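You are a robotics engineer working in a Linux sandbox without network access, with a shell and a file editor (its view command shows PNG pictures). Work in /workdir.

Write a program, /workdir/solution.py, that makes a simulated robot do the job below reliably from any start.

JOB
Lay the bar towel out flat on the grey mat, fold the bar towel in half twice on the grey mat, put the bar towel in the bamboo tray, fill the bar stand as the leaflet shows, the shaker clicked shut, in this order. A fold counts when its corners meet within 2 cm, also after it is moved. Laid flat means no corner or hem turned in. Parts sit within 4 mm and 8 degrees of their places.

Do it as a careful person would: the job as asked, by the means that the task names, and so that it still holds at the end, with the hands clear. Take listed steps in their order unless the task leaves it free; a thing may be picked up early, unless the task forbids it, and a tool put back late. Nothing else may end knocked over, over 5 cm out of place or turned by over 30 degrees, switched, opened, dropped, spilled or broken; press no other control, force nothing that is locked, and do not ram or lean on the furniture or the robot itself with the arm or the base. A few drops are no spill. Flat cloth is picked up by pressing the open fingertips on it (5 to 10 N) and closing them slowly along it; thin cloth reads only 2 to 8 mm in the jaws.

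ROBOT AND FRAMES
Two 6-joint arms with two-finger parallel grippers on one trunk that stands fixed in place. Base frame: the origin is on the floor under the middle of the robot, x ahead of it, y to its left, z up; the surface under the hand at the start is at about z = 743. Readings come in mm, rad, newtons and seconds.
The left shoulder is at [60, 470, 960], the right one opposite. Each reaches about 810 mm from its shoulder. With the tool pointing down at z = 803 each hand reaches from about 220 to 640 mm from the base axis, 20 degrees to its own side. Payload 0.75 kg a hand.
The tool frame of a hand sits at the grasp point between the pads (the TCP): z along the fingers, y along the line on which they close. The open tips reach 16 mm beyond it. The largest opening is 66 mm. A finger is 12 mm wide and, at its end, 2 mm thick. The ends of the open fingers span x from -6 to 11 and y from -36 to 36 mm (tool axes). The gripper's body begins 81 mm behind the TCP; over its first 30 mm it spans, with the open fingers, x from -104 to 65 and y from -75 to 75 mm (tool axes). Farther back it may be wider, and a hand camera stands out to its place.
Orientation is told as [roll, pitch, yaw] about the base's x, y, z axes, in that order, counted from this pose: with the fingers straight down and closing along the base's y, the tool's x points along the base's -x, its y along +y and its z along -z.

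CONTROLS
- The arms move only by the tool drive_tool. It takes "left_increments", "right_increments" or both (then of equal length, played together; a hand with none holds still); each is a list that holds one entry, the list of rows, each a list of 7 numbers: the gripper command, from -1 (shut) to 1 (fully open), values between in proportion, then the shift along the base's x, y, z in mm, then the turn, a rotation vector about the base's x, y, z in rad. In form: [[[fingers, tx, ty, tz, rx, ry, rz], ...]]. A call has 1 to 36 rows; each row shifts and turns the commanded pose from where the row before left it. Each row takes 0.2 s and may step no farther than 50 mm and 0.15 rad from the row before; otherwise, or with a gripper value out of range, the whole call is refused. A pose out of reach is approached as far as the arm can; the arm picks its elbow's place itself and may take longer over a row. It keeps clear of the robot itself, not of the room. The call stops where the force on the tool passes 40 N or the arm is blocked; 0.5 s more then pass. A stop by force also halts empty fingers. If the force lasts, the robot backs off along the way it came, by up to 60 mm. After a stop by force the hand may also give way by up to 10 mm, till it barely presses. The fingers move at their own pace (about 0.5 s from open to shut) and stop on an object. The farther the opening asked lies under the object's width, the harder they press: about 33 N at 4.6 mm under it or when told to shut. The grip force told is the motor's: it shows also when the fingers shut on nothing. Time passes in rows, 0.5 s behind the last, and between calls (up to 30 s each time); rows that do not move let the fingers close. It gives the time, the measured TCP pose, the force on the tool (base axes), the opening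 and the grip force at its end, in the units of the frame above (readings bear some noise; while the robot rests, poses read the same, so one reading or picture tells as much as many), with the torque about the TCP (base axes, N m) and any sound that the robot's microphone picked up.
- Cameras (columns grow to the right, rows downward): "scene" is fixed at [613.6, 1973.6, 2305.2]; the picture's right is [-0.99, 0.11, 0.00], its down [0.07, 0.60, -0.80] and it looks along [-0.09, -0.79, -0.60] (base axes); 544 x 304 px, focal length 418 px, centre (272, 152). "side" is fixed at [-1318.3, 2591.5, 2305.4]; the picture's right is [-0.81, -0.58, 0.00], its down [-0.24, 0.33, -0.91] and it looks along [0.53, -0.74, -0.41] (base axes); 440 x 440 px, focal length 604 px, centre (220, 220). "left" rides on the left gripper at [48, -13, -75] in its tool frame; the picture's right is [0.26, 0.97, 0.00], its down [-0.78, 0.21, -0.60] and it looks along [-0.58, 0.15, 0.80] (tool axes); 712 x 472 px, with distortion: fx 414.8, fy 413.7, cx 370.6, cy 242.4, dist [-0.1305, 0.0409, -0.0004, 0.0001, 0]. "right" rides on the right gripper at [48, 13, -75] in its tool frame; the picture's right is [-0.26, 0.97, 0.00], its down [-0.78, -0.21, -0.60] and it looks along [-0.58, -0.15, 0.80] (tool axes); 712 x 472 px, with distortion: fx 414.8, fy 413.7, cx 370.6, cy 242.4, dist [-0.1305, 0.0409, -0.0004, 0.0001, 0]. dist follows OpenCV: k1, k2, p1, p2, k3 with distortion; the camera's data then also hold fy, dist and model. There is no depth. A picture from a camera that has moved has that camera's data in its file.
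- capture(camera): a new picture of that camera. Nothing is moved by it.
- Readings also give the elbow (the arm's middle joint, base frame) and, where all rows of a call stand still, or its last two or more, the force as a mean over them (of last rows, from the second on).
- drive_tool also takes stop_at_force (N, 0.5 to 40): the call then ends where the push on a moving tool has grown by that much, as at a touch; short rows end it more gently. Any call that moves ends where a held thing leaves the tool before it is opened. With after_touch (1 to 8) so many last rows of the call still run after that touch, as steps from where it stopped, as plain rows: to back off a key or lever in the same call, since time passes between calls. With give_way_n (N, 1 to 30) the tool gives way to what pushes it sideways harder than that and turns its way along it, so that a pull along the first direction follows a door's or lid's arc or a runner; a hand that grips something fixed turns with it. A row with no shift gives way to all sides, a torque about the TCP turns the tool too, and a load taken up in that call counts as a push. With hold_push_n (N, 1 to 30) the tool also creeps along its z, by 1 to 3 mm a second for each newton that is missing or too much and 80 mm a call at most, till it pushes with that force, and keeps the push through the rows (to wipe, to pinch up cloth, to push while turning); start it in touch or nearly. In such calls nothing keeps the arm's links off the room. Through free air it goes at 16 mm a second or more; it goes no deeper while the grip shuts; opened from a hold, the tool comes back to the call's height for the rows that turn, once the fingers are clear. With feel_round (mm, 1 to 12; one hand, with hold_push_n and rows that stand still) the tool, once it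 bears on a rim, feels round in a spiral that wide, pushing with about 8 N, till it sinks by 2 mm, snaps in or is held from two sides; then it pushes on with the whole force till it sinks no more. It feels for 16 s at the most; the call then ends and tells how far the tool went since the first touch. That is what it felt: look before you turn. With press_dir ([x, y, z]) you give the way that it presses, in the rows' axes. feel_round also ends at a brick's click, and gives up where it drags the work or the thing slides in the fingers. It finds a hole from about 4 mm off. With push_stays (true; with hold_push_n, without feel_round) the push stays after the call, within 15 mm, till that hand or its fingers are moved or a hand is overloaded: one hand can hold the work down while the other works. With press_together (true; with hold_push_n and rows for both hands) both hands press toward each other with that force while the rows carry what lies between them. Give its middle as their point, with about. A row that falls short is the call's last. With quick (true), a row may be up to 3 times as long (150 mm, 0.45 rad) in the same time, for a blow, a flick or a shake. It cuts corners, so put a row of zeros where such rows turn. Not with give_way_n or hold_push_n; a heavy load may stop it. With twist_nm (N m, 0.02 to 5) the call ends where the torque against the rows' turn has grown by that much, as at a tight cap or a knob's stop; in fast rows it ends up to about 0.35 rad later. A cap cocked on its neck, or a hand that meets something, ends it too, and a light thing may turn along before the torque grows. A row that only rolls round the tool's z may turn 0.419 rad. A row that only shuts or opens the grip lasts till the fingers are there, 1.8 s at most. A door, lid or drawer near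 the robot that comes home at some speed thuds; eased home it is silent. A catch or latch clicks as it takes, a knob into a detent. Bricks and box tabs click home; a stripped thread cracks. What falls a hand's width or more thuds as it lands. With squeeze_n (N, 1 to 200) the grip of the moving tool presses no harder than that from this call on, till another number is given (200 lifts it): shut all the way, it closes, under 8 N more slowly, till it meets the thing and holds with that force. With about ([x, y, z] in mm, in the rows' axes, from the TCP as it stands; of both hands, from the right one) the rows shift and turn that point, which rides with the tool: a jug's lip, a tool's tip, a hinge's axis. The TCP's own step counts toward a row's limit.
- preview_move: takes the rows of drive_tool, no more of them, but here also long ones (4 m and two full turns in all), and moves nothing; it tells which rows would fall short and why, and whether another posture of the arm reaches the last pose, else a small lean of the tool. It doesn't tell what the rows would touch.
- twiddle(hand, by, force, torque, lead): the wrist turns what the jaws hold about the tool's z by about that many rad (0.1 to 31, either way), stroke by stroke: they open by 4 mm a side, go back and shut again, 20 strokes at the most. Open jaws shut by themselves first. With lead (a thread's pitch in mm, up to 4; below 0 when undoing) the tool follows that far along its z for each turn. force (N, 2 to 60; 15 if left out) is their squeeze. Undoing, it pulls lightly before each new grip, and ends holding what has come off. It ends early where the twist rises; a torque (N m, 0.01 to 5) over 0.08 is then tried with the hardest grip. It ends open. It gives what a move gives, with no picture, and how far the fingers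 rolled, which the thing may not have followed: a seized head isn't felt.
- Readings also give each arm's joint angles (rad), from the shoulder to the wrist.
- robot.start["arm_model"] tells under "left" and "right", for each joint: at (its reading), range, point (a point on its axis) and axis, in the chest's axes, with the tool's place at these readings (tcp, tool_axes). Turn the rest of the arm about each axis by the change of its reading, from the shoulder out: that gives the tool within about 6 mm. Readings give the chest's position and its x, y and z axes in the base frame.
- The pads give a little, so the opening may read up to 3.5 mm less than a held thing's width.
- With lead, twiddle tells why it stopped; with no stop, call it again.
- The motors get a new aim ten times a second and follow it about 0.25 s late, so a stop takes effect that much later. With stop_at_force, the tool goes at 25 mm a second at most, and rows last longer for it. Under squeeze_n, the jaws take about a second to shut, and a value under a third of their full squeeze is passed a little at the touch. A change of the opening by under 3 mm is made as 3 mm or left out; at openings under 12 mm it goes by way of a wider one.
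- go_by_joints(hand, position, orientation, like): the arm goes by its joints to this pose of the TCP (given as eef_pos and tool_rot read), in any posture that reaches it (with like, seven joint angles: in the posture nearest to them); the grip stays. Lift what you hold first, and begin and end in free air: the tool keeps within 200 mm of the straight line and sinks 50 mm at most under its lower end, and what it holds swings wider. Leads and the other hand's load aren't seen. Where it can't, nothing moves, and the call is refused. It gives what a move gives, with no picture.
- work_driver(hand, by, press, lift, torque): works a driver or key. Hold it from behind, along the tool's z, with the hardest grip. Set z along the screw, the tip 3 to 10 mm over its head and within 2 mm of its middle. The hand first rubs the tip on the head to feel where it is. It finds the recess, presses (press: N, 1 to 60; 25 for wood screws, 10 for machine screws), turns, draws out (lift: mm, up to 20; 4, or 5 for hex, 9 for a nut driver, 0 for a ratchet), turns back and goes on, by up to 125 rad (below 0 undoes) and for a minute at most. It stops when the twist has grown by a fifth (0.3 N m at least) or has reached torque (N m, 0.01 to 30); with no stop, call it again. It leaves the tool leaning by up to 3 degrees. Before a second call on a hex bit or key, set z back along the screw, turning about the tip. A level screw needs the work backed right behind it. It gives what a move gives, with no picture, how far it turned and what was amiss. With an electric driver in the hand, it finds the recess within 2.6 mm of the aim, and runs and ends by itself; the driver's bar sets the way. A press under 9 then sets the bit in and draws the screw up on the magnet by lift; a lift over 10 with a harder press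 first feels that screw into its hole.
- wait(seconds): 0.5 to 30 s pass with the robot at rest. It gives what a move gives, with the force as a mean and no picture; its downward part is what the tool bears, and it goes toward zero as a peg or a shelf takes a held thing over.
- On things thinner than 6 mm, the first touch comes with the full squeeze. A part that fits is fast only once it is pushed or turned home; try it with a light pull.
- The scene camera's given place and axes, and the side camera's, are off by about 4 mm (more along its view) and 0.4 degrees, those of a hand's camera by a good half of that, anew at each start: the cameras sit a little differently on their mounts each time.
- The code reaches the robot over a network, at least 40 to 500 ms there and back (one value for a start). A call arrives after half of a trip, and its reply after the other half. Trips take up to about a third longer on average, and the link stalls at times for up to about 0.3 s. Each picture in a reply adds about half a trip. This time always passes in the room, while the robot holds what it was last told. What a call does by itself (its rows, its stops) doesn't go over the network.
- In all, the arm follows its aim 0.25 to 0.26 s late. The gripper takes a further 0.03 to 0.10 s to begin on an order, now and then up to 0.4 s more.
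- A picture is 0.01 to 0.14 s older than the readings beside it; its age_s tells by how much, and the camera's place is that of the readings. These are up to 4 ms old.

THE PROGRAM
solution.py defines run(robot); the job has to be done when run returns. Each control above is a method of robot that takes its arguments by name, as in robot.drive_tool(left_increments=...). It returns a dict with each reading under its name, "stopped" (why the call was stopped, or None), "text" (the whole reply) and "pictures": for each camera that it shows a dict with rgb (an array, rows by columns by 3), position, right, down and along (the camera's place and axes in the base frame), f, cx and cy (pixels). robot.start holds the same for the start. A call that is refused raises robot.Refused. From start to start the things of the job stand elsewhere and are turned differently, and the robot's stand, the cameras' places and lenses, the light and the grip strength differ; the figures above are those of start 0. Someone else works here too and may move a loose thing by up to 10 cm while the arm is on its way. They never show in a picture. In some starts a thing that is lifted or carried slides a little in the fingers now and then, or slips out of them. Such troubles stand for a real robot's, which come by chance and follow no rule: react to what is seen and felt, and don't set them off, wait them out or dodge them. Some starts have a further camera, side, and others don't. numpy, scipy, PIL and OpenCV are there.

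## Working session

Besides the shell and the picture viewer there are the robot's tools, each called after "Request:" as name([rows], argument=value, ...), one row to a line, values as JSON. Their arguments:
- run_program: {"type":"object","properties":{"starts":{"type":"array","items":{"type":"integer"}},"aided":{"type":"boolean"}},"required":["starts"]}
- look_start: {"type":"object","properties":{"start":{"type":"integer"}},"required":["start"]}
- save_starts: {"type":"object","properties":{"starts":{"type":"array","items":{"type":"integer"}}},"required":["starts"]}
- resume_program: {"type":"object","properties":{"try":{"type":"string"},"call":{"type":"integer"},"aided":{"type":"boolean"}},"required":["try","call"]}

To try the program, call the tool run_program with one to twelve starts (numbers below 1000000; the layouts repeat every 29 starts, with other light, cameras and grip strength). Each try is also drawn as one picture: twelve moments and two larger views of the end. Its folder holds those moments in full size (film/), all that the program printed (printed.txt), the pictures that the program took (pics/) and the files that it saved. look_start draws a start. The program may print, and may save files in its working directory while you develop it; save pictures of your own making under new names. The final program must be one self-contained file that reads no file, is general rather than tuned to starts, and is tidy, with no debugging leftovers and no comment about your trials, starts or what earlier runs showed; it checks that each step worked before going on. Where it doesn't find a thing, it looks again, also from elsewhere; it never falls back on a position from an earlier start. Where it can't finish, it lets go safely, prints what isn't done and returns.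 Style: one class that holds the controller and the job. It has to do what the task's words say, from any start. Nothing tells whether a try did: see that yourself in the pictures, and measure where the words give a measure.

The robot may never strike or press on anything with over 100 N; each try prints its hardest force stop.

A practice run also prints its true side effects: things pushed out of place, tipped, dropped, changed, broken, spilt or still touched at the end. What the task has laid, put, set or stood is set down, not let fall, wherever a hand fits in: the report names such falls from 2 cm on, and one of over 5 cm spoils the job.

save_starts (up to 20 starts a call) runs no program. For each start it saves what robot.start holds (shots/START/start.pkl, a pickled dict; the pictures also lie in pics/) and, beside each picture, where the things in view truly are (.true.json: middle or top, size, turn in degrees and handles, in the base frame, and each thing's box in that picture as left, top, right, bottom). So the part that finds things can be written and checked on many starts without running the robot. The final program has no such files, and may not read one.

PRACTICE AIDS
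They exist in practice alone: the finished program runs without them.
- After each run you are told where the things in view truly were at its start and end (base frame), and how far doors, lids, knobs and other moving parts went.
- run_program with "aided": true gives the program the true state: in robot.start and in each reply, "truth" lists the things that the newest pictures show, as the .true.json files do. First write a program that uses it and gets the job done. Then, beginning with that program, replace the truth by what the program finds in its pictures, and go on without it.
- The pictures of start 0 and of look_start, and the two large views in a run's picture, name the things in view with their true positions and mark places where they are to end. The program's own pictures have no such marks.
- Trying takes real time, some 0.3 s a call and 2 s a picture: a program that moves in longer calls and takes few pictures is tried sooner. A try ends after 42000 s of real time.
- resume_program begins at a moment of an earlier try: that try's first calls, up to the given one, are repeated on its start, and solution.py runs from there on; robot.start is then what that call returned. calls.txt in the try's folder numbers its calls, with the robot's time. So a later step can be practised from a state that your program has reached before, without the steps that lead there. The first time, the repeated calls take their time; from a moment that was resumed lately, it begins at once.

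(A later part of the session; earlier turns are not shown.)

```bash
cd /workdir && cat src/20_calib.py src/30_cloth_vision.py src/90_main.py
```

```text
    # ------------------------------------------------------------------ cameras and calibration

    def look(self, hand):
        """A picture from a hand's camera, with the camera's corrected place."""
        view = dict(self.robot.capture(camera=hand)["pictures"][hand])
        view.update(hand=hand, joints=self.joints(hand), gap=self.gap(hand))
        view["torque"] = self.weight_torque(hand, view["joints"])
        return self.place_view(view)

    def place_view(self, view, error=None):
        position, rotation = view["tool"] = self.true_pose(view["hand"], view["joints"], error, view["torque"])
        eye, axes = self.mount[view["hand"]]
        view.update(eye=position + rotation @ eye, axes=rotation @ axes)
        return view

    def viewing_pose(self, hand, target, rotation, distance, row=-0.15):
        """The pose in which a camera has the target before it; row shifts the target down the picture."""
        eye, axes = self.mount[hand]
        return target - rotation @ (eye + axes @ unit([0.0, row, 1.0]) * distance), rotation

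    @staticmethod
    def crests(strength, normals, where):
        """Sub-pixel places and normals of the pixels at which strength peaks across its normal."""
        rows, columns = np.nonzero(where)
        pixels, normal, middle = np.c_[columns, rows].astype(float), normals[where], strength[where]
        before, after = sample(strength, pixels - normal), sample(strength, pixels + normal)
        peak = (middle > before) & (middle >= after)
        pixels += normal * (0.5 * (before - after) / (before + after - 2 * middle - 1e-6))[:, None]
        return pixels[peak], normal[peak]

    def mat_marks(self, view):
        """Pixels and normals of the mat's border (normal toward the wood) and of its white cross."""
        image = cv2.GaussianBlur(view["rgb"].astype(np.float32), (0, 0), 1.2)
        light = image.mean(2)
        orange = image[..., 0] - image[..., 2]
        warmth = orange / (3 * light + 15)
        grey = ((warmth < 0.075) & (light > 90) & (image[..., 1] > 0.93 * light)).astype(np.float32)

        slope = np.dstack([cv2.Sobel(orange, -1, 1, 0), cv2.Sobel(orange, -1, 0, 1)]) / 8
        border, out = self.crests(norm(slope), unit(slope), norm(slope) > 5)
        keep = ((sample(grey, border - 4 * out) > 0.9) & (sample(grey, border - 9 * out) > 0.9)
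                & (sample(warmth, border + 4 * out) > 0.1) & (sample(light, border + 4 * out) > 65))
        border, out = border[keep], out[keep]

        xx, yy, xy = (cv2.Sobel(light, -1, *order) / 4 for order in ((2, 0), (0, 2), (1, 1)))
        ridge = np.hypot((xx - yy) / 2, xy) - (xx + yy) / 2
        cross, over = self.crests(ridge, compass(0.5 * np.arctan2(-2 * xy, yy - xx))[..., :2], (ridge > 1) & (grey > 0))
        keep = np.ones(len(cross), bool)
        for step in (7, 11):
            beside = np.array([cross - step * over, cross + step * over])
            shade = sample(light, beside)
            keep &= (sample(light, cross) > shade.max(0) + 5) & (np.ptp(shade, axis=0) < 10)
            keep &= sample(grey, beside).min(0) > 0.9
        pixels, normals = np.r_[border, cross[keep]], np.r_[out, over[keep]]
        inside = np.flatnonzero(in_picture(view, pixels, 7))[::5]
        return pixels[inside], normals[inside], inside < len(border)

    def mat_lines(self, view):
        """For each mark: its ray, the mat axis across its line, the line's offset, and its place on the table."""
        if "marks" not in view:
            view["marks"] = self.mat_marks(view)
        pixels, normals, is_border = view["marks"]
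        places = on_level(view, pixels, MAT_Z)
        along = unit(on_level(view, pixels + normals[:, ::-1] * [-1, 1], MAT_Z) - places)
        across = np.cross(UP, along) @ turn(self.mat_yaw * UP)
        axis = np.abs(across).argmax(1)
        facing = across[np.arange(len(axis)), axis]
        keep = (np.abs(facing) > 0.95) & (rays(view, pixels)[:, 2] < -0.2)
        offset = is_border * np.sign(facing) * MAT_HALF[axis]
        return lens_rays(view, pixels)[keep], axis[keep], offset[keep], places[keep]

    def find_mat(self, views):
        """A rough middle of the mat: the place that most marks agree on."""
        _, axis, offset, places = map(np.concatenate, zip(*map(self.mat_lines, views)))
        middle = []
        for i, span in enumerate(((300, 560), (-200, 200))):
            votes = (places[:, i] - offset)[axis == i]
            choices = np.arange(*span, 5.0)
            support = np.exp(-((votes - choices[:, None]) / 25) ** 2).sum(1)
            if support.max() < 30:
                return None
            middle.append(choices[support.argmax()])
        return at_height(middle, MAT_Z)

    def fit_mount(self, hand, views):
        """Find how a camera sits on its hand from the outline of the open fingers."""
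        bright = np.percentile([view["rgb"].max(2) for view in views], 70, axis=0).astype(np.float32)
        self.finger_shadow[hand] = grow(bright < 0.6 * np.percentile(bright, 80), 3)
        bright = cv2.GaussianBlur(bright, (0, 0), 1)
        half = views[0]["gap"] / 2
        edges = np.concatenate([(FINGER_EDGES + [0, half, 0]) * [1, side, 1] for side in (-1, 1)])
        cores = np.repeat([[3, -half, 8], [3, half, 8]], len(FINGER_EDGES), axis=0)
        points = np.linspace(edges[:, 0], edges[:, 1], 12, axis=1)
        eye, axes = self.mount[hand]

        def camera(change):
            return dict(views[0], eye=eye + 3.0 * change[:3], axes=turn(0.004 * change[3:]) @ axes)

        change = np.zeros(6)
        for width, scale in ((40, 10.0), (20, 3.0), (5, 1.0)):
            pixels = project(camera(change), points)
            out = unit(pixels[:, -1] - pixels[:, 0])[:, ::-1] * [-1, 1]
            out *= np.sign(((pixels[:, 0] - project(camera(change), cores)) * out).sum(1))[:, None]
            steps = np.arange(-width, width, 0.25)
            profile = sample(bright, pixels[:, :, None] + steps[:, None] * out[:, None, None])
            found = pixels + steps[(profile[..., 6:] - profile[..., :-6]).argmax(2) + 3][..., None] * out[:, None]
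            change = least_squares(lambda c: np.r_[soften(
                ((project(camera(c), points) - found) * out[:, None]).sum(2).ravel(), scale), c], change).x
        self.mount[hand] = camera(change)["eye"], camera(change)["axes"]

    def fit_arms(self, views):
        """Find the arms' errors and the mat's place from pictures of the mat. Tells the share of marks that fit."""
        size = len(ARM_ERROR)

        def adopt(values):
            self.error = {hand: values[i * size:(i + 1) * size] * ARM_ERROR for i, hand in enumerate(HANDS)}
            self.mat, self.mat_yaw = at_height(values[-3:-1] * 100, MAT_Z), values[-1] * 0.05
            for view in views:
                self.place_view(view)

        def misses(values):
            adopt(values)
            frame, result = turn(self.mat_yaw * UP), []
            for view, (ray, axis, offset) in zip(views, marks):
                eye, ray = (view["eye"] - self.mat) @ frame, ray @ view["axes"].T @ frame
                aside = offset - eye[axis]
                result.append(view["f"] * (ray[np.arange(len(axis)), axis] * eye[2] + ray[:, 2] * aside)
                              / np.hypot(aside, eye[2]))
            return np.concatenate(result)

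        values = np.r_[self.error["left"] / ARM_ERROR, self.error["right"] / ARM_ERROR, self.mat[:2] / 100,
                       self.mat_yaw / 0.05]
        for gate, scale in ((70, 15.0), (20, 3.0), (6, 1.5)):
            marks = []
            for view in views:
                ray, axis, offset, places = self.mat_lines(view)
                local = ((places - self.mat) @ turn(self.mat_yaw * UP))[:, :2]
                near = (np.abs(local[np.arange(len(axis)), axis] - offset) < gate) & (np.abs(local) < MAT_HALF + gate).all(1)
                marks.append((ray[near], axis[near], offset[near]))
            values = least_squares(lambda v: np.r_[0.15 * soften(misses(v), scale), v[:-3], v[-1]], values,
                                   max_nfev=12).x
        fits = np.abs(misses(values)) < 2
        return fits.sum() / max(len(fits), 50 * len(views))

    def resting_pose(self, hand):
        return np.array([330.0, SIDE[hand] * 330.0, 1010.0]), attitude(-SIDE[hand] * 0.7, 0.1)

    def calibrate(self):
        """Look at the mat from many sides to learn where the hands truly are."""
        for y, lean in ((170, -0.1), (260, 0.2), (130, -0.3)):
            self.swing({hand: (np.array([340.0, SIDE[hand] * y, 1010.0]), attitude(-SIDE[hand] * 0.9, lean))
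                        for hand in HANDS})
            self.mat = self.find_mat([self.look(hand) for hand in HANDS])
            if self.mat is not None:
                break
        else:
            raise Trouble("the grey mat is not to be seen")
        # Hand places from the mat's middle (ahead, outward, up), the view's heading beside it, and the lean.
        stations = ((-140, 250, 200, 0.0, 0.0), (-130, 430, 220, 0.0, 0.1), (0, 400, 200, 0.1, 0.0),
                    (110, 400, 220, 0.0, 0.0), (100, 270, 200, -0.2, 0.0), (0, 270, 290, 0.2, -0.2),
                    (20, 130, 200, -0.6, 0.0), (-40, 150, 190, 0.0, 0.5), (-120, 100, 260, 0.4, -0.1),
                    (-150, 20, 170, 0.3, 0.1), (-60, 50, 90, 0.0, 0.3), (-110, 150, 260, -0.2, 0.4))
        views = []
        for rise in (0, 30):
            for hand in HANDS:
                self.swing({OTHER[hand]: self.resting_pose(OTHER[hand])})
                for x, y, z, aside, lean in stations:
                    position = self.mat + [x, SIDE[hand] * y, z + rise]
                    heading = bearing(self.mat - position) + SIDE[hand] * aside
                    poses = [(position, attitude(heading, lean + more)) for more in (0, 0.2, 0.4)]
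                    poses = [pose for pose in poses if self.reach(hand, pose) is not None]
                    if poses:
                        self.swing({hand: poses[0]})
                        views.append(self.look(hand))
                self.fit_mount(hand, [view for view in views if view["hand"] == hand])
            if self.fit_arms(views) > 0.7:
                return
        raise Trouble("the arms could not be calibrated on the mat")

    # ------------------------------------------------------------------ seeing the towel

    def look_at(self, hand, target, heading, distance=450.0):
        """A picture of a place, as steeply from above as the arm allows, between its open fingers."""
        for lean in np.arange(-0.1, 0.95, 0.1):
            pose = self.viewing_pose(hand, target, attitude(heading, lean), distance)
            if self.reach(hand, pose) is not None:
                break
        self.opening[hand] = FULL_OPENING
        self.swing({hand: pose})
        return self.look(hand)

    def see_towel(self, view):
        """Add to a view what it shows of the towel on the table: its patch of the chart and its outline's corners."""
        seen = view["seen"] = chart(view, ~self.finger_shadow[view["hand"]], CLOTH_Z) > 0.99
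        view["tint"] = np.minimum(chart(view, magenta(view["rgb"]), CLOTH_Z), 0.5)
        least = np.interp(chart(view, view["rgb"][..., 1], CLOTH_Z), [140, 210], [0.33, 0.2])
        purple = grow(grow((view["tint"] > least) & seen, -1), 1)
        towel = view["towel"] = ndimage.binary_fill_holes(largest_patch(grow(grow(purple, 9), -9)))
        view.update(middle=None, corners=[])
        if towel.sum() > 1500:
            view["middle"] = chart_points(np.argwhere(towel), CLOTH_Z).mean(0)
            view["outline"] = outline(towel, CLOTH_Z)
            view["free"] = on_chart(grow(seen, -4), view["outline"]) > 0.5
            view["corners"] = list(self.outline_corners(view))
        return view

    @staticmethod
    def outline_corners(view):
        """The towel's own corners, lying flat, score high: square, straight, with a stripe along one side."""
        points = view["outline"]
        ahead, behind = np.roll(points, -22, 0) - points, np.roll(points, 22, 0) - points
        angles = (bearing(behind.T) - bearing(ahead.T)) % (2 * np.pi)
        sharpest = (angles < 2.4) & (angles == ndimage.minimum_filter1d(angles, 31, mode="wrap"))
        for i in np.flatnonzero(sharpest & ndimage.minimum_filter1d(view["free"], 41, mode="wrap")):
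            lines = [fit_line(points[(i + way * np.arange(5, 35)) % len(points)]) for way in (1, -1)]
            middles, sides, scatter = map(np.array, zip(*lines))
            point = meet(middles, sides)[0]
            point = point if norm(point - points[i]) < 6 else points[i]
            steps = np.arange(4.0, 38.0)[:, None]
            patch = on_chart(view["tint"], point + steps[:, None] * sides[0] + steps * sides[1])
            likeness, long, margin = max(
                (correlation(turned, -np.exp(-((steps.T - margin - off) / 4.5) ** 2) + 0 * steps), long, margin)
                for long, turned in enumerate((patch, patch.T)) for margin in STRIPE_MARGINS for off in (-1, 0, 1))
            yield {"point": point, "inward": turn(angles[i] / 2 * UP) @ unit(ahead[i]), "long": sides[long],
                   "short": sides[1 - long], "margin": margin,
                   "like": likeness, "cos": sides[0] @ sides[1], "scatter": scatter,  #DBG
                   "score": likeness - abs(sides[0] @ sides[1]) / 2 - scatter.max() / 6}

    @staticmethod
    def stripe_direction(view, around, radius):
        """The way that the towel's stripes mostly run near a point."""
        cells = np.argwhere(grow(view["towel"], -5))
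        cells = tuple(cells[norm(chart_points(cells, around[2]) - around) < radius].T)
        slope = [ndimage.gaussian_filter(view["tint"], 2, order)[cells] for order in ((1, 0), (0, 1))]
        return compass(np.angle(((slope[0] + 1j * slope[1]) ** 2).sum()) / 2 + np.pi / 2)

    def find_towel(self):
        """A view that has the towel in its middle, wherever on the table it lies."""
        for x, y, heading in ((-30, -120, 1.3), (160, -360, 0.1), (0, 100, 1.3), (-40, -400, -0.3), (220, -100, 0.7),
                              (200, -560, -0.3)):
            view = self.see_towel(self.look_at("right", self.mat + [x, y, 0], heading))
            if view["middle"] is not None:
                beside = view["middle"][1] < self.mat[1] - 270
                heading = self.outward("right", view["middle"]) if beside else 1.3
                view = self.see_towel(self.look_at("right", view["middle"], heading))
            if view["middle"] is not None:
                return view
        raise Trouble("the towel is not to be seen")

    def measure_towel(self, views):
        """How the towel lies, from two views from opposite sides: its rectangle, and how far each corner falls short."""
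        one, other = views
        covered = (one["towel"] | ~one["seen"]) & (other["towel"] | ~other["seen"]) & (one["towel"] | other["towel"])
        if covered.sum() < 3000:
            return None
        points = chart_points(np.argwhere(covered), CLOTH_Z)
        middle, axes, size = rectangle(points)
        blunt = size.sum() / 2 - ((points - middle) @ axes @ [[1, 1, -1, -1], [1, -1, 1, -1], [0, 0, 0, 0]]).max(0)
        self.say('RECT', size.round(), blunt.max().round()); self.tw()  #DBG
        return {"points": points, "middle": middle, "axes": axes, "size": size, "blunt": blunt}

    @staticmethod
    def lies_as(towel, size, within):
        return towel is not None and (np.abs(towel["size"] - size) < within).all() and towel["blunt"].max() < 11

    def check_fold(self, towel, size):
        """Pass on a folded towel whose outline leaves no room for corners that lie apart."""
        if not self.lies_as(towel, size, 10):
            raise Trouble("the corners of the folded towel do not meet")
        return towel

    def inspect_corner(self, hand, place):
        """Look closely at the corner of the towel's outline that lies near a place."""
        corners = self.see_towel(self.look_at(hand, place - [0, SIDE[hand] * 10, 0], -SIDE[hand] * 1.2, 260))["corners"]
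        return max((corner for corner in corners if norm(corner["point"] - place) < 70),
                   key=lambda corner: 30 * corner["score"] - norm(corner["point"] - place),
                   default={"point": place, "score": -1.0})

    def inspect_hems(self, towel):
        """The corners of the laid towel's near (-1) and far (1) hem, by hand."""
        points = towel["points"]
        return {way: {hand: self.inspect_corner(hand, points[(points @ towel["axes"] @ [way, SIDE[hand], 0]).argmax()])
                      for hand in HANDS} for way in (-1, 1)}

    def lies_flat(self, towel, hems):
        """Whether all four corners lie open where those of the whole towel belong, square on the mat."""
        corners = [hem[hand] for hem in hems.values() for hand in HANDS]
        points = np.array([corner["point"] for corner in corners])
        offsets = np.abs((points - points.mean(0)) @ towel["axes"])[:, :2] - TOWEL_HALF
        self.say('flat?', [round(100 * c['score']) for c in corners], np.abs(offsets).max().round())  #DBG
        return (self.lies_as(towel, 2 * TOWEL_HALF, 8) and min(corner["score"] for corner in corners) > FLAT_CORNER
                and np.abs(offsets).max() < 10 and (np.abs(points - self.mat)[:, :2] < MAT_HALF).all())

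    def find_edge(self, hand, corner, along, inward, inset):
        """The point on a straight side of the towel at some distance from a corner of its outline, from a close look."""
        view = self.see_towel(self.look_at(hand, corner + inset / 2 * along, -SIDE[hand] * 1.25, 280))
        if view["middle"] is not None:
            points = on_level(view, project(view, view["outline"][view["free"]]), CLOTH_Z + 1) - corner
            run, depth = (points[norm(points) < 150] @ np.c_[along, inward]).T
            end = run[depth < 70].min(initial=np.inf)
            side = depth[(np.abs(run - end - max(inset, 24)) < 12) & (depth < 70)]
            if len(side) > 5:
                return corner + (end + inset) * along + np.median(side) * inward
        raise Trouble("the towel's edge is not where it should be")

    def survey_mat(self):
        """Look at the mat from both sides. Tells how the towel lies."""
        goals = {}
        for hand in HANDS:
            for back in range(0, 160, 8):
                goals[hand] = self.mat + [-75, SIDE[hand] * (320 + back), 370 - back / 3], attitude(-SIDE[hand] * np.pi / 2)
                if self.reach(hand, goals[hand]) is not None:
                    break
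        self.opening = dict.fromkeys(HANDS, FULL_OPENING)
        self.swing(goals)
        return self.measure_towel([self.see_towel(self.look(hand)) for hand in HANDS])

    def see_tray(self, view):
        """The best match in a view for the tray's rim, a thin bright line on wood: its strength, middle and yaw."""
        light = cv2.GaussianBlur(np.log(chart(view, view["rgb"][..., 1], TRAY_RIM_Z) + 15), (0, 0), 1.2)
        wood = (view["rgb"][..., 0] > 1.2 * view["rgb"][..., 2]) & ~self.finger_shadow[view["hand"]]
        layers = np.dstack([light, chart(view, wood, TRAY_RIM_Z)])[::2, ::2]
        half = np.round((TRAY_HALF + 3) / 2).astype(int)
        matches = []
        for degrees in np.arange(-90, 90, 1.5):
            warp = cv2.getRotationMatrix2D((175, 125), -degrees, 1) + [[0, 0, 25], [0, 0, 75]]
            light, wood = np.moveaxis(cv2.warpAffine(layers, warp, (400, 400)), 2, 0)
            sides = []
            for axis in (0, 1):
                ridge = light - np.maximum(np.roll(light, 3, axis), np.roll(light, -3, axis))
                line = ndimage.uniform_filter1d(np.clip(ridge / 0.1, 0, 1) * wood, 2 * half[1 - axis] - 12, 1 - axis)
                sides += [np.roll(line, way * half[axis], axis) for way in (1, -1)]
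            match = np.sort(sides, axis=0)[:3].mean(0)
            row, column = np.unravel_index(match.argmax(), match.shape)
            cell = 2 * cv2.invertAffineTransform(warp) @ [column, row, 1]
            matches.append((match.max(), chart_points(cell[None, ::-1], TRAY_Z)[0], np.radians(degrees)))
        return max(matches, key=lambda match: match[0])

    def find_tray(self):
        """The tray's middle, and the heading across its long sides."""
        for x, y, heading in ((-60, -400, -0.5), (-60, -400, 0.6), (60, -420, 0.0), (-40, -520, -0.3), (0, -280, 0.6)):
            view = self.look_at("right", self.mat + [x, y, 0], heading, 480)
            strength, middle, yaw = self.see_tray(view)
            self.say('tray', strength, middle, yaw)  #DBG
            if strength > 0.3:
                return middle, yaw
        raise Trouble("the bamboo tray is not to be seen")

    def survey_tray(self, tray):
        return self.measure_towel([self.see_towel(self.look_at("right", tray, heading, 330)) for heading in (-1.5, 1.5)])

    # ------------------------------------------------------------------ the job

    def clear_hands(self):
        self.set_fingers(HANDS, FULL_OPENING, 3)
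        self.clear_hand()
        self.swing({hand: self.resting_pose(hand) for hand in HANDS})

    def work(self):
        undone = {"the towel is not folded and in the tray": self.put_towel_away,
                  "the bar stand is not filled": self.fill_stand}
        try:
            self.calibrate()
            self.survey_bar()
            for message, step in list(undone.items()):
                step()
                del undone[message]
        except (Trouble, self.robot.Refused) as trouble:
            print(f"Not done: {', and '.join(undone)}, because {trouble}.")
        self.clear_hands()


def run(robot):
    Bartender(robot).work()
```

```bash
cd /workdir && cat dev/rig.py dev/bench.py; wc -l dev/ex.py; sed -n 1,60p dev/ex.py; cat tools/ev.py tools/lays.py tools/f2.py tools/pp.py tools/cp.py
```

```text
import os
os.environ['OMP_NUM_THREADS']='1'; os.environ['OPENBLAS_NUM_THREADS']='1'
import sys,pickle,time,traceback,re,glob
from job import *
cv2.setNumThreads(1)
np.set_printoptions(precision=1,suppress=True,linewidth=220)
def mine(b,p): return (np.array(p,float)-b.truth['grey mat']['top'])@turn(-b.mat_yaw*UP)+b.mat
class Tap:
    def __init__(s,robot,rig): s._r=robot; s._g=rig; s.start=robot.start; s.Refused=robot.Refused
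    def __getattr__(s,n):
        def f(**k):
            t=time.time(); o=getattr(s._r,n)(**k); g=s._g; g.n+=1
            if n!='capture': pickle.dump((g.n,n,k,{a:b for a,b in o.items() if a not in('truth','pictures','text')}),open('calls.pkl','ab'))
            if o.get('truth'): g.truth.update({x['name']:x for x in o['truth']})
            if n!='capture' and 'time' in o:
                hs=[h for h in HANDS if h+'_increments' in k]
                snd=[l for l in o['text'].split('\n') if re.search('sound|heard|click|thud|short|felt|feel',l)]
                print(g.n,n,{a:b for a,b in k.items() if 'incr' not in a},'t',o['time'],'real',round(time.time()-t),*[(h[0],len(k[h+'_increments'][0]),o[h+'_eef_pos'],o[h+'_contact_force'],o[h+'_finger_gap']) for h in hs],o['stopped'] or '',snd or '',file=g.calls,flush=True)
            return o
        return f
class Rig(Bartender):
    def __init__(s,robot,state=None):
        s.n=0; s.truth={x['name']:x for x in robot.start.get('truth',[])}
        s.out=open('out.txt','w'); s.calls=open('moves.txt','w'); os.makedirs('v',exist_ok=True)
        s.start_no=int(re.search(r'start(\d+)',os.getcwd()).group(1))
        if state:
            s.__dict__.update(pickle.load(open(state,'rb'))); s.robot=Tap(robot,s); s.now=robot.start if 'left_eef_pos' in robot.start else s.now
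        else: super().__init__(Tap(robot,s))
        pickle.dump((s.n,'start',{},{a:b for a,b in s.now.items() if a not in('truth','pictures','text')}),open('calls.pkl','wb'))
    def say(s,*a): print(f'[{s.n}]',*[np.round(x,2) if isinstance(x,float) else x for x in a],file=s.out,flush=True)
    def state(s): return {k:v for k,v in s.__dict__.items() if k not in('robot','out','calls')}
    def mark(s,name):
        pickle.dump(s.state(),open(f'state_{s.n}_{name}.pkl','wb')); s.say('MARK',name,'t',s.now.get('time'))
    def look(s,hand):
        v=super().look(hand); w={k:x for k,x in v.items() if k!='rgb'}; w['png']=cv2.imencode('.jpg',v['rgb'][...,::-1],[1,97,cv2.IMWRITE_JPEG_SAMPLING_FACTOR,cv2.IMWRITE_JPEG_SAMPLING_FACTOR_444])[1]; w['truth']=dict(s.truth)
        pickle.dump(w,open(f'v/{s.n:04d}_{hand}.pkl','wb')); v['n']=s.n; return v
    def corners(s): return mine(s,s.truth['bar towel']['own_corners'])
    def tw(s):
        t=s.truth.get('bar towel')
        if t: s.say('   TRUE',np.round(s.corners()-s.mat).astype(int).tolist(),t['lies_open'],t['top_z'],{k:v for k,v in t.items() if k not in('name','centre','corners','own_corners','lies_open','top_z','box')} or '')
def loadv(f):
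    v=pickle.load(open(f,'rb')); v['rgb']=cv2.imdecode(v['png'],1)[...,::-1].copy(); v['file']=f; v['n']=int(os.path.basename(f)[:4]); return v
class Off(Bartender):
    def __init__(s,f):
        if os.path.isdir(f): f=sorted(glob.glob(f+'/state_*.pkl'),key=os.path.getmtime)[-1]
        s.__dict__.update(pickle.load(open(f,'rb')))
    def say(s,*a): print(*a)
    def tw(s): pass
    def mark(s,n): pass
def _tr(s,name): return [t for n,t in s.truth.items() if n.endswith(name)][0]
def _foot(s,name):
    t=_tr(s,name); return mine(s,t['centre'])-PROFILES[name][-1,0]/2*UP
def _off(s,name,foot):
    try: return foot-_foot(s,name)
    except Exception: return ''
for c in (Rig,Off): c.tr=_tr; c.foot=_foot; c.off=_off
def calls(d):
    f=open(d+'/calls.pkl','rb'); o=[]
    while True:
        try: o.append(pickle.load(f))
        except EOFError: return o
import sys; sys.path.insert(0,'/workdir/dev')
from ex import *
def main(b):
    b.calibrate(); b.say(b.survey_bar()); b.mark('cal')
    for cycle in range(2):
        b.put_towel_away(); b.say('DONE'); b.leave_towel()
run=go(main)
174 dev/ex.py
from rig import *
def go(main,state=None):
    def run(robot):
        b=Rig(robot,state(robot) if callable(state) else state)
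        try: main(b)
        except Exception: b.say(traceback.format_exc()[-700:])
        b.mark('end')
    return run
def st(run,name):
    def f(robot):
        s=int(re.search(r'start(\d+)',os.getcwd()).group(1))
        return sorted(glob.glob(f'/workdir/runs/{run}_start{s}/state_*_{name}.pkl'))[-1]
    return f
def overview(b,hands=HANDS):
    g={}
    for h in hands:
        R=attitude(-SIDE[h]*1.57,0.0)
        p=b.mat+[-70,SIDE[h]*310,340]
        while b.reach(h,(p,R)) is None: p=p+[0,SIDE[h]*8,-3]
        g[h]=(p,R)
    b.opening={h:66 for h in HANDS}
    b.swing(g)
    vs=[b.see_towel(b.look(h)) for h in hands]; b.tw(); return vs
def tc(b): return b.corners()
def down(b,h,p,heading=None):
    heading=b.outward(h,p) if heading is None else heading
    q,R=b.touch_pose(h,at_height(p,744),heading)
    b.swing({h:(q+60*UP,R)}); b.glide({h:[(q+4*UP,R)]},25)
def hold(b,h,p,n=14):
    b.opening[h]=40; down(b,h,p); b.drive({h:np.zeros((4,6))},hold_push_n=n,press_dir=[0,0,-1],push_stays=True)
def wipe(b,h,p,q,n=2,w=0):
    b.opening[h]=w; down(b,h,p); b.drive({h:np.zeros((3,6))},hold_push_n=n,press_dir=[0,0,-1])
    e,R=b.touch_pose(h,at_height(q,b.tip(h)[2]),b.outward(h,q))
    b.glide({h:[(e,R)]},15,hold_push_n=n,press_dir=[0,0,-1]); b.say('wiped',b.tip(h)-q,b.force(h)); b.shift([h],50*UP)
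def spread(b,hands,w,n=4):
    ramp=np.r_[[0]*4,np.arange(8,w,8),w,w]
    b.drive({h:np.zeros((len(ramp),6)) for h in hands},{h:ramp for h in hands},hold_push_n=n,press_dir=[0,0,-1])
def closeups(b,idx):
    cs=tc(b)
    for h,i in idx: b.look_at(h,cs[i],b.outward(h,cs[i]),200)
def runno(): return int(re.search(r'runs/(\d+)',os.getcwd()).group(1))
def sv(b,n):
    views,pts=b.survey_mat(); m,a,s=rectangle(pts); b.say('RECT',n,m-b.mat,bearing(a[:,0]),s,len(pts)); b.mark(n); return views,m,a,s
def peek(b,h,target,heading,d=300):
    v=b.look_at(h,target,heading,d); b.tw(); return v
def edge_pinch(b,h,edge,inward,bite=36,w=50,roll=0.05,push=8,layers=2):
    side=np.sign(inward[1]); heading=bearing(inward)-side*np.pi/2
    point=at_height(edge+(bite-w/2)*inward,744.5)
    p,R=b.touch_pose(h,point,heading); T=turn(roll*np.cross(inward,UP))
    b.come_down({h:(point+T@(p-point),T@R)},w)
    ramp=np.r_[[w]*4,np.arange(w-8,2,-8),0,0]
    rows=np.outer(-np.diff(ramp,prepend=w)/2,np.r_[inward,0,0,0])
    if b.drive({h:rows},{h:ramp},hold_push_n=push,press_dir=[0,0,-1]): b.say('resend'); b.set_fingers([h],0,3)
    b.say('edge',b.gap(h),b.tip(h)-edge)
def tipped(b,h,tip,rot):
    axis=np.cross(compass(b.outward(h,tip)),UP)*[1,0.0,1]
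    for t in np.arange(0,1.2,0.04):
        R=turn(t*unit(axis))@rot; p=tip-R@TIP
        if b.reach(h,(p+10*UP,R)) is not None and b.reach(h,(p,R)) is not None: return p,R
def flip(b,m,a,end=148):
# ev.py RUN [starts]: one line of events per start
import sys,re,glob,numpy as np
ds=[f'/workdir/runs/{sys.argv[1]}_start{s}' for s in sys.argv[2:]] or sorted(glob.glob(f'/workdir/runs/{sys.argv[1]}_start*'),key=lambda d:int(d.split('start')[1]))
def gaps(C,k):
    D=np.linalg.norm(C[:,None]-C[None],axis=2)
    return round(max(D[0,1],D[2,3])) if k==1 else round(D.max())
for d in ds:
    o=[]; last=''; rect=None
    for l in open(d+'/out.txt'):
        m=re.match(r'\[(\d+)\] +(.*)',l)
        if not m:
            if re.search('Error|Trouble|Refused',l): o.append('EXC:'+l.strip()[:80])
            continue
        n,t=m.groups(); t=re.sub(r'np\.float\d+','',t)
        if t.startswith('MARK'):
            last=t.split()[1]
            if last in('flat','end'): o.append(f'{last.upper()}@{n}')
        elif t.startswith('RECT'): rect='x'.join(re.findall(r'(\d+)\.(?!\d)',t)[:2])
        elif t.startswith('TRUE'):
            C=np.array(eval(t[5:t.index(']]')+2]),float)
            if rect and last in('f1','f2','tray'): o.append(f"{last}@{n}({rect} d{gaps(C,1 if last=='f1' else 2)})")
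            elif rect and last=='laid': o.append(f"lay@{n}({rect} z{int(C[:,2].max())})")
            if rect: last=''
            rect=None
        elif t.startswith('any corner'): o.append('A')
        elif t.startswith('end len'): o.append('t')
        elif t.startswith('flap'): o.append('W')
        elif t.startswith('hem') and 'left' in t: o.append('near' if '-1' in t else 'far')
        elif t.startswith('flat?'):
            s=eval(t[6:t.index(']')+1])
            if min(s)<=55: o.append(str(s).replace(' ',''))
        elif t.startswith('pinch'):
            if min(map(float,re.findall(r'-?\d+\.\d',t)))<0.25: o.append('miss')
        elif t.startswith('layers'):
            a=t.split(); o.append(f'L{a[1]}'+('!' if float(a[2])>=.5 else ''))
        elif t.startswith('Trouble'): o.append(f'!{n}:'+t.split(':',1)[1].replace(' the ',' ').strip()[:42]+'|')
        elif t.startswith('DONE'): o.append('OK\n  ')
    print(d.split('start')[1]+':',' '.join(o))
# lays.py RUNGLOB: per lay: how gripped, true corner state
import sys,re,glob,numpy as np
R=[]
for d in sorted(glob.glob(f'/workdir/runs/{sys.argv[1]}')):
    g={}; how={}; last=''; rect=None
    for l in open(d+'/out.txt'):
        m=re.match(r'\[(\d+)\] +(.*)',l)
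        if not m: continue
        n,t=m.groups(); t=re.sub(r'np\.float\d+','',t); a=t.split()
        if a[0]=='take': how[a[1]]='c' if float(a[2])>.45 else 'b'
        if a[0]=='hem': how[a[2]]=('f' if a[1]=='1' else 'n'); how[a[2]]=how[a[2]].upper() if float(a[3])>30 else how[a[2]]
        if a[0]=='pinch': g.update(eval(t[6:]))
        if a[0]=='taut': taut=a[1:4]
        if a[0]=='down': down=t
        if a[0]=='MARK': last=a[1]
        if a[0]=='RECT': rect=re.findall(r'(\d+)\.(?!\d)',t)[:2]
        if a[0]=='TRUE' and last=='laid':
            last=''; C=np.array(eval(t[5:t.index(']]')+2]),float); op=float(t[t.index(']]')+2:].split()[0])
            I=[(C@[w,s,0]).argmax() for w in(-1,1) for s in(1,-1)]; C=C[I]
            far=np.linalg.norm(C[2]-C[3]); u=(C[2]-C[3])/max(far,1); v=np.cross(u,[0,0,1])
            e=[np.array([(C[k]-C[k+2])@v+274,-s*(C[k]-C[k+2])@u,C[k,2]]).round().astype(int) for k,s in((0,1),(1,-1))]
            R.append((d.split('runs/')[1].replace('_start','_'),int(n),how['left']+how['right'],g['left'],g['right'],I,round(far),e,op,down))
if __name__=='__main__':
  for r in R: print(r[0],r[1],r[2],r[3],r[4],'%d%d'%tuple(r[5][:2]),r[6],*[' '.join(map(str,x))+' |' for x in r[7]],r[8])
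# f2.py RUNGLOB: corner offsets through fold 2 and tray
import sys,re,glob,numpy as np
S=lambda x:','.join(str(int(v)) for v in x)
for d in sorted(glob.glob(f'/workdir/runs/{sys.argv[1]}')):
    last=''; o=''
    for l in open(d+'/out.txt'):
        m=re.match(r'\[(\d+)\] +(.*)',l)
        if not m: continue
        n,t=m.groups(); t=re.sub(r'np\.float\d+','',t); a=t.split()
        if a[0]=='MARK': last=a[1]
        if a[0] in('layers','left','flipped'): last=a[0]; txt=t
        if a[0]=='pinch' and last=='f2done': last='back'; txt=t
        if a[0]=='TRUE':
            C=np.array(eval(t[5:t.index(']]')+2]),float)
            if last=='f1':
                I=np.argsort(-C[:,1]); L=I[:2][np.argsort(C[I[:2],2])]; I=[L[0],L[1],3-L[1],3-L[0]]
                o+=f"\n{d.split('start')[1]}@{n} top-low {S((C[I[1]]-C[I[0]])[:2])} {S((C[I[2]]-C[I[3]])[:2])}"
            elif last=='layers': o+=f" | L{txt.split()[1]} {float(txt.split()[2]):.1f} z{int(C[I[3],2])},{int(C[I[2],2])}"
            elif last=='left': o+=f" | drag {S((C[I[1]]-C[I[0]])[:2])} z{int(C[I[3],2])},{int(C[I[2],2])} aim {S(np.array(re.findall(r'-?[0-9.]+',txt),float)[:2]-C[I[0],:2])}"
            elif last in('flipped','f2','tray','back'): o+=f" | {last[:4]} "+' '.join(S((C[k]-C[I[0]])[:3 if last=='flipped' else 2]) for k in I[(2 if last=='flipped' else 1):])
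            last='f2done' if last=='f2' else ''
    print(o.strip())
# pp.py cols width run_startS:n[,n..] ...
import sys; sys.path[:0]=['/workdir/dev','/workdir/tools']
from rig import *; from mont import mont
ims=[];L=[]
for a in sys.argv[3:]:
    r,ns=a.split(':'); r=r.replace('_','_start')
    for n in ns.split(','):
        for f in glob.glob(f'/workdir/runs/{r}/v/{int(n):04d}*'):
            ims.append(loadv(f)['rgb'][::-1,::-1,::-1].copy()); L.append(f.split('start')[1][:-4])
mont(ims,'/workdir/view/a.jpg',int(sys.argv[1]),int(sys.argv[2]),L)
# cp.py cols width half run_S:n,n  centre crops
import sys; sys.path[:0]=['/workdir/dev','/workdir/tools']
from rig import *; from mont import mont
ims=[];L=[]; H=int(sys.argv[3])
for a in sys.argv[4:]:
    r,ns=a.split(':'); r=r.replace('_','_start')
    for n in ns.split(','):
        for f in glob.glob(f'/workdir/runs/{r}/v/{int(n):04d}*'):
            ims.append(loadv(f)['rgb'][max(215-H,0):215+H,370-H:370+H][::-1,::-1,::-1].copy()); L.append(f.split('start')[1][:-4].replace('/v/0',' '))
mont(ims,'/workdir/view/a.jpg',int(sys.argv[1]),int(sys.argv[2]),L)
```

```bash
cd /workdir && cat src/60_bar.py
```

```text
    # ------------------------------------------------------------------ filling the stand

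    def room(self, points, skip=()):
        """How far points stay from the robot's beam, the stand and the bar parts, also while they rise."""
        gaps = [np.maximum(points[:, 0] - BEAM_X, points[:, 2] - BEAM_Z).min()]
        if self.stand is not None:
            local = (points - self.stand[:3]) @ turn(self.stand[3] * UP)
            gaps.append(np.c_[np.abs(local[:, :2]) - STAND_HALF, local[:, 2]].max(1).min())
        for name, foot in self.parts.items():
            if name not in skip:
                local = points - foot
                gaps.append((np.c_[local[:, 2], norm(local[:, :2])][:, None] - PROFILES[name]).max(2).min())
        return min(gaps)

    def seat(self, name):
        """Where a part's foot belongs."""
        if name in SITS_ON:
            top = self.parts[SITS_ON[name]] + PROFILES[SITS_ON[name]][-1, 0] * UP
        else:
            top = self.stand[:3] + HOLES[name][0] * compass(self.stand[3])
        return top - GRIPS[name][1] * UP

    def route(self, name, lean, first, last):
        """Poses that carry a part, clear of the others, from over its place to over its seat."""
        foot, seat = self.parts[name], self.seat(name)
        asides = wrap(last - self.outward("left", seat)), wrap(first - self.outward("left", foot))
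        position, rotation = grip_pose(name, 0, 0, lean)
        shape = np.r_[hand_shape(grip_width(name)), (ring(-10, PROFILES[name][:, 1].max())[0] - position) @ rotation]
        level, stations = seat[2] + GRIPS[name][1] + 25, []
        for place, aside in zip(np.linspace(seat, foot, 20), np.linspace(*asides, 20)):
            stations.append([place, self.outward("left", place) + aside])
            while self.room(placed(self.aloft("left", *grip_pose(name, at_height(place, level), stations[-1][1], lean)),
                                   shape), [name]) < 14:
                level += 10
            for station in stations[-2:]:
                station[0] = at_height(station[0], level)
        return [self.aloft("left", *grip_pose(name, place, heading, lean)) for place, heading in stations[::-1]]

    def plan_move(self, name, twist=None):
        """The lean and the two headings of a grip that best clears the other parts; it may have to turn the part."""
        hand = hand_shape(min(grip_width(name) + 16, FULL_OPENING))
        shaker = ["tin", "dome", "cap"] if name in SITS_ON else [name]

        def merit(place, heading, lean, skip):
            pose = grip_pose(name, place, heading, lean)
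            postures = [self.reach("left", raised(pose, rise)) for rise in (-10, 30, 70)]
            if any(joints is None or abs(joints[5]) > 2.8 for joints in postures) or np.ptp(postures, axis=0).max() > 1:
                return -np.inf
            room, stretch = self.room(placed(pose, hand), skip), norm(placed(pose, -200 * UP) - self.shoulder("left"))
            return (min(room, 14) + min(room, 30) / 8 - max(stretch - 560, 0) / 10
                    - wrap(heading - self.outward("left", place)) ** 2 / 2)

        plans = []
        headings = np.radians(np.arange(0, 360, 10))
        for lean in np.arange(0.0, 0.75, 0.1):
            taking = np.array([merit(self.parts[name], heading - (twist or 0), lean, [name]) for heading in headings])
            for i, heading in enumerate(headings):
                first = taking.argmax() if twist is None else i
                total = taking[first] + merit(self.seat(name), heading, lean, shaker) - 8 * lean
                plans.append((total, lean, headings[first] - (twist or 0), heading))
        total, *plan = max(plans)
        self.say('plan', name, total, np.degrees(plan))  #DBG
        if total == -np.inf:
            raise Trouble(f"the {name} cannot be brought to its place")
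        return plan

    def look_over(self, place, heading, lean):
        """A picture from the empty left hand, over a place and higher than all the parts."""
        self.opening["left"] = FULL_OPENING
        self.swing({"left": self.aloft("left", at_height(place, OVER_BAR_Z), attitude(heading, lean))})
        return self.look("left")

    def look_down_at(self, target, heading, lean):
        return self.look_over(target - (30 + (OVER_BAR_Z - target[2]) * np.tan(lean)) * compass(heading), heading, lean)

    def check_part(self, name, view):
        foot, quality = self.fit_part([view], name, self.parts[name])
        self.say('check', name, foot - self.parts[name], quality, self.off(name, foot), self.tr(name).get('tilt'))  #DBG
        if quality < GOOD_FIT:
            raise Trouble(f"the {name} is not where it should be")
        self.parts[name] = foot

    def check_stand(self, name, heading, lean):
        """Find the stand's exact place, with the hand held as it will work at a part's seat. Tells the view."""
        for aside, lean in ((0, lean), (1.2, 0.1), (-1.2, 0.1)):
            view = self.look_down_at(at_height(self.seat(name), STAND_Z), heading + aside, lean)
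            stand, quality = self.fit_stand([view], self.stand)
            self.say('stand', (stand - self.stand) * [1, 1, 1, 100], stand[2], quality)  #DBG
            if quality > GOOD_FIT:
                break
        else:
            raise Trouble("the stand is not where it was")
        for seated in self.seated:
            self.parts[seated] = self.parts[seated] + (stand - self.stand)[:3]
        self.stand = stand
        return view

    def label_turn(self):
        """Look at the bottle from all round. Tells how far to turn it for its label to face the stand's front."""
        headings = self.outward("left", self.parts["bottle"]) + np.array([-2.3, -0.9, 0.9, 2.3])
        views = [self.look_over(self.parts["bottle"] - 150 * compass(heading), heading, 0.25) for heading in headings]
        self.say('label', np.degrees(wrap(self.see_label(views) - self.mat_yaw - np.radians(self.tr('bottle')['yaw'] - 90))))  #DBG
        return wrap(self.stand[3] - np.pi / 2 - self.see_label(views))

    def levers(self, point):
        """How a point of the left tool moves with each joint."""
        position, rotation, points, axes = self.chain("left", self.joints("left"))
        return np.cross(axes, position + rotation @ point - points)

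    def lower(self, point, target, gate, least):
        """Lower a point of the left tool toward a target till something bears it, or it is at the least height.

        Waist and wrist, which have little play, keep it over the target, with most care at the height of the gate.
        Tells the height that is left.
        """
        for _ in range(40):
            miss = target - placed(self.pose("left"), point)
            self.say('   lower', -miss, 0, self.force('left'))  #DBG
            if self.force("left")[2] > TOUCH_FORCE or -miss[2] < least + 1:
                break
            drop = np.clip((-miss[2] - gate) / 3, 3.5, 10)
            if 0 < -miss[2] - gate < 7 and norm(miss[:2]) > 0.9:
                drop = 1.5
            joints = self.reach("left", raised(self.pose("left"), -drop), self.joints("left"))
            if joints is None:
                raise Trouble("the left hand is at the end of its reach")
            joints += np.linalg.pinv(self.levers(point)[:, :2].T * [1, 0, 0, 0, 1, 0]) @ (0.7 * miss[:2])
            if self.follow({"left": [joints]}):
                raise Trouble("the left hand was stopped on its way down")
        return -miss[2]

    def holds_part(self):
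        return self.gap("left") > self.opening["left"] + 2

    def take_part(self, name, heading, lean):
        """Grip a part after a last look at it, and note its pose in the tool frame."""
        self.check_part(name, self.look_down_at(self.parts[name] + GRIPS[name][0] / 2 * UP, heading, lean))
        foot, height = self.parts[name], GRIPS[name][0]
        position, rotation = grip_pose(name, foot, heading, lean)
        self.opening["left"] = grip_width(name) + 16
        self.glide({"left": [self.aloft("left", at_height(position, OVER_BAR_Z), rotation), (position + 35 * UP, rotation)]}, 20)
        if self.lower(PAD, foot + height * UP, 0, 0) > 6:
            raise Trouble(f"the fingers did not get down to the {name}")
        self.set_fingers(["left"], grip_width(name) - 10, 5)
        self.say('grip', self.gap('left'), grip_width(name))  #DBG
        if abs(self.gap("left") - grip_width(name)) > 5:
            raise Trouble(f"the fingers missed the {name}")
        position, rotation = self.pose("left")
        foot = (foot - position) @ rotation
        self.held = foot - [0, (foot + height * rotation[2])[1], 0], rotation.T

    def carry_part(self, name, poses):
        """Lift a part gently, and lead it through poses."""
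        for path, step in ((poses[:1], 10), (poses[1:], 25)):
            if self.glide({"left": path}, step) or not self.holds_part():
                raise Trouble(f"the {name} slipped or was stopped on its way")

    def press(self, point, force):
        """Press straight down with a point of the left tool, and let up again."""
        joints, bend = self.joints("left"), -force * self.levers(point)[:, 2] / 1000 * JOINT_GIVE
        slack = np.clip(self.slack["left"] + bend / JOINT_PLAY, -1, 1) - self.slack["left"]
        self.drive({"left": increments([self.aim_of("left", joints + part * bend, self.slack["left"] + part * slack)
                                        for part in (0, 0.25, 0.5, 0.75, 1, 1, 1, 1, 0.5, 0)])})
        self.say('press', force, placed(self.pose('left'), point) - placed(self.true_pose('left', joints), point), self.now['left_contact_force'], self.clicks, self.now['stopped'])  #DBG

    def click_home(self, point):
        """Press ever harder with a point of the left tool till a click is heard. Tells whether it was."""
        for force in (10, 17, 23, 28, 33):
            if not self.clicks:
                self.press(point, force)
        return self.clicks > 0

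    def close_cap(self, heading, lean):
        """Press the cap home with the shut fingertips, as it would slide in a grip."""
        top, rotation, tip = self.parts["cap"] + PROFILES["cap"][-1, 0] * UP, attitude(heading, lean), lowest_tip(lean)
        self.set_fingers(["left"], 0, 3)
        self.glide({"left": [(top + 20 * UP - rotation @ tip, rotation)]}, 10)
        done = abs(self.lower(tip, top, 0, -10)) < 7 and self.click_home(tip)
        self.clear_hand()
        if not done:
            raise Trouble("the cap does not click shut")

    def set_down(self, name, place, depth, rotation):
        """Lower a held part, upright, to a place at some depth under a rim. Tells the height that is left."""
        self.glide({"left": [(place + (depth + 32) * UP - rotation @ self.held[0], rotation)]}, 15)
        self.fit_held(name, place)
        if name != "cap":
            rotation = turn(np.cross(rotation @ self.held[1][:, 2], UP)) @ rotation
        self.glide({"left": [(place + (depth + 20) * UP - rotation @ self.held[0], rotation)]}, 15)
        return self.lower(self.held[0], place, depth, -12)

    def insert(self, name, rotation):
        """Set a held part into its seat; where it meets the rim, lift it and try a little aside."""
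        depth, self.clicks = GRIPS[name][1], 0
        for n, aside in enumerate(((0, 0), (0, 0), (-2, 0), (2, 0), (0, 2), (0, -2))):
            place = self.seat(name) + at_height(rotation[:, :2] @ aside, 0)
            height = self.set_down(name, place, depth, rotation)
            self.say('height', n, height, self.clicks)  #DBG
            if not self.holds_part():
                break
            if height < 6 and (name != "dome" or self.click_home(self.held[0])):
                return
        raise Trouble(f"the {name} did not go into its place")

    def put_back(self, name, route):
        nearest = np.argmin([norm((pose[0] - self.pose("left")[0])[:2]) for pose in route])
        if nearest:
            self.carry_part(name, route[nearest::-1])
        self.set_down(name, self.parts[name], 0, route[0][1])

    def move_part(self, name):
        """Bring a part to its seat, and see that it is there. If it does not go in, it is put back."""
        lean, first, last = self.plan_move(name, self.label_turn() if name == "bottle" else None)
        view = self.check_stand(name, last, lean)
        if name in SITS_ON:
            self.check_part(SITS_ON[name], view)
        self.take_part(name, first, lean)
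        self.mark('held' + name)  #DBG
        route = self.route(name, lean, first, last)
        try:
            self.carry_part(name, route)
            self.insert(name, attitude(last, lean))
        except Trouble:
            if self.holds_part():
                self.put_back(name, route)
            raise
        self.release_part()
        self.parts[name] = self.seat(name)
        if name in HOLES:
            self.check_part(name, self.check_stand(name, last, lean))
            if norm((self.parts[name] - self.seat(name))[:2]) > 10:
                raise Trouble(f"the {name} does not sit in its hole")
        elif not self.clicks:
            self.close_cap(last, lean)
        self.seated.append(name)

    def clear_hand(self):
        """Raise the left hand over all the parts."""
        position, rotation = self.pose("left")
        if position[2] < OVER_BAR_Z - 10:
            self.glide({"left": [self.aloft("left", at_height(position, OVER_BAR_Z), rotation)]}, 15)

    def release_part(self):
        self.set_fingers(["left"], min(self.gap("left") + 16 + 10 * (not self.holds_part()), FULL_OPENING), 4)
        self.clear_hand()
        self.swing({"right": self.resting_pose("right")})

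    def fill_stand(self):
        for _ in range(8):
            missing = self.survey_bar()
            try:
                for name in list(GRIPS)[len(self.seated):]:
                    if name in missing or "stand" in missing:
                        raise Trouble(f"the {' and the '.join(missing)} cannot be found")
                    self.move_part(name)
                return
            except Trouble as trouble:
                self.say('Trouble:', trouble, self.now['stopped'], self.pose('left')[0])  #DBG
                reason = trouble
                self.release_part()
        raise reason
```

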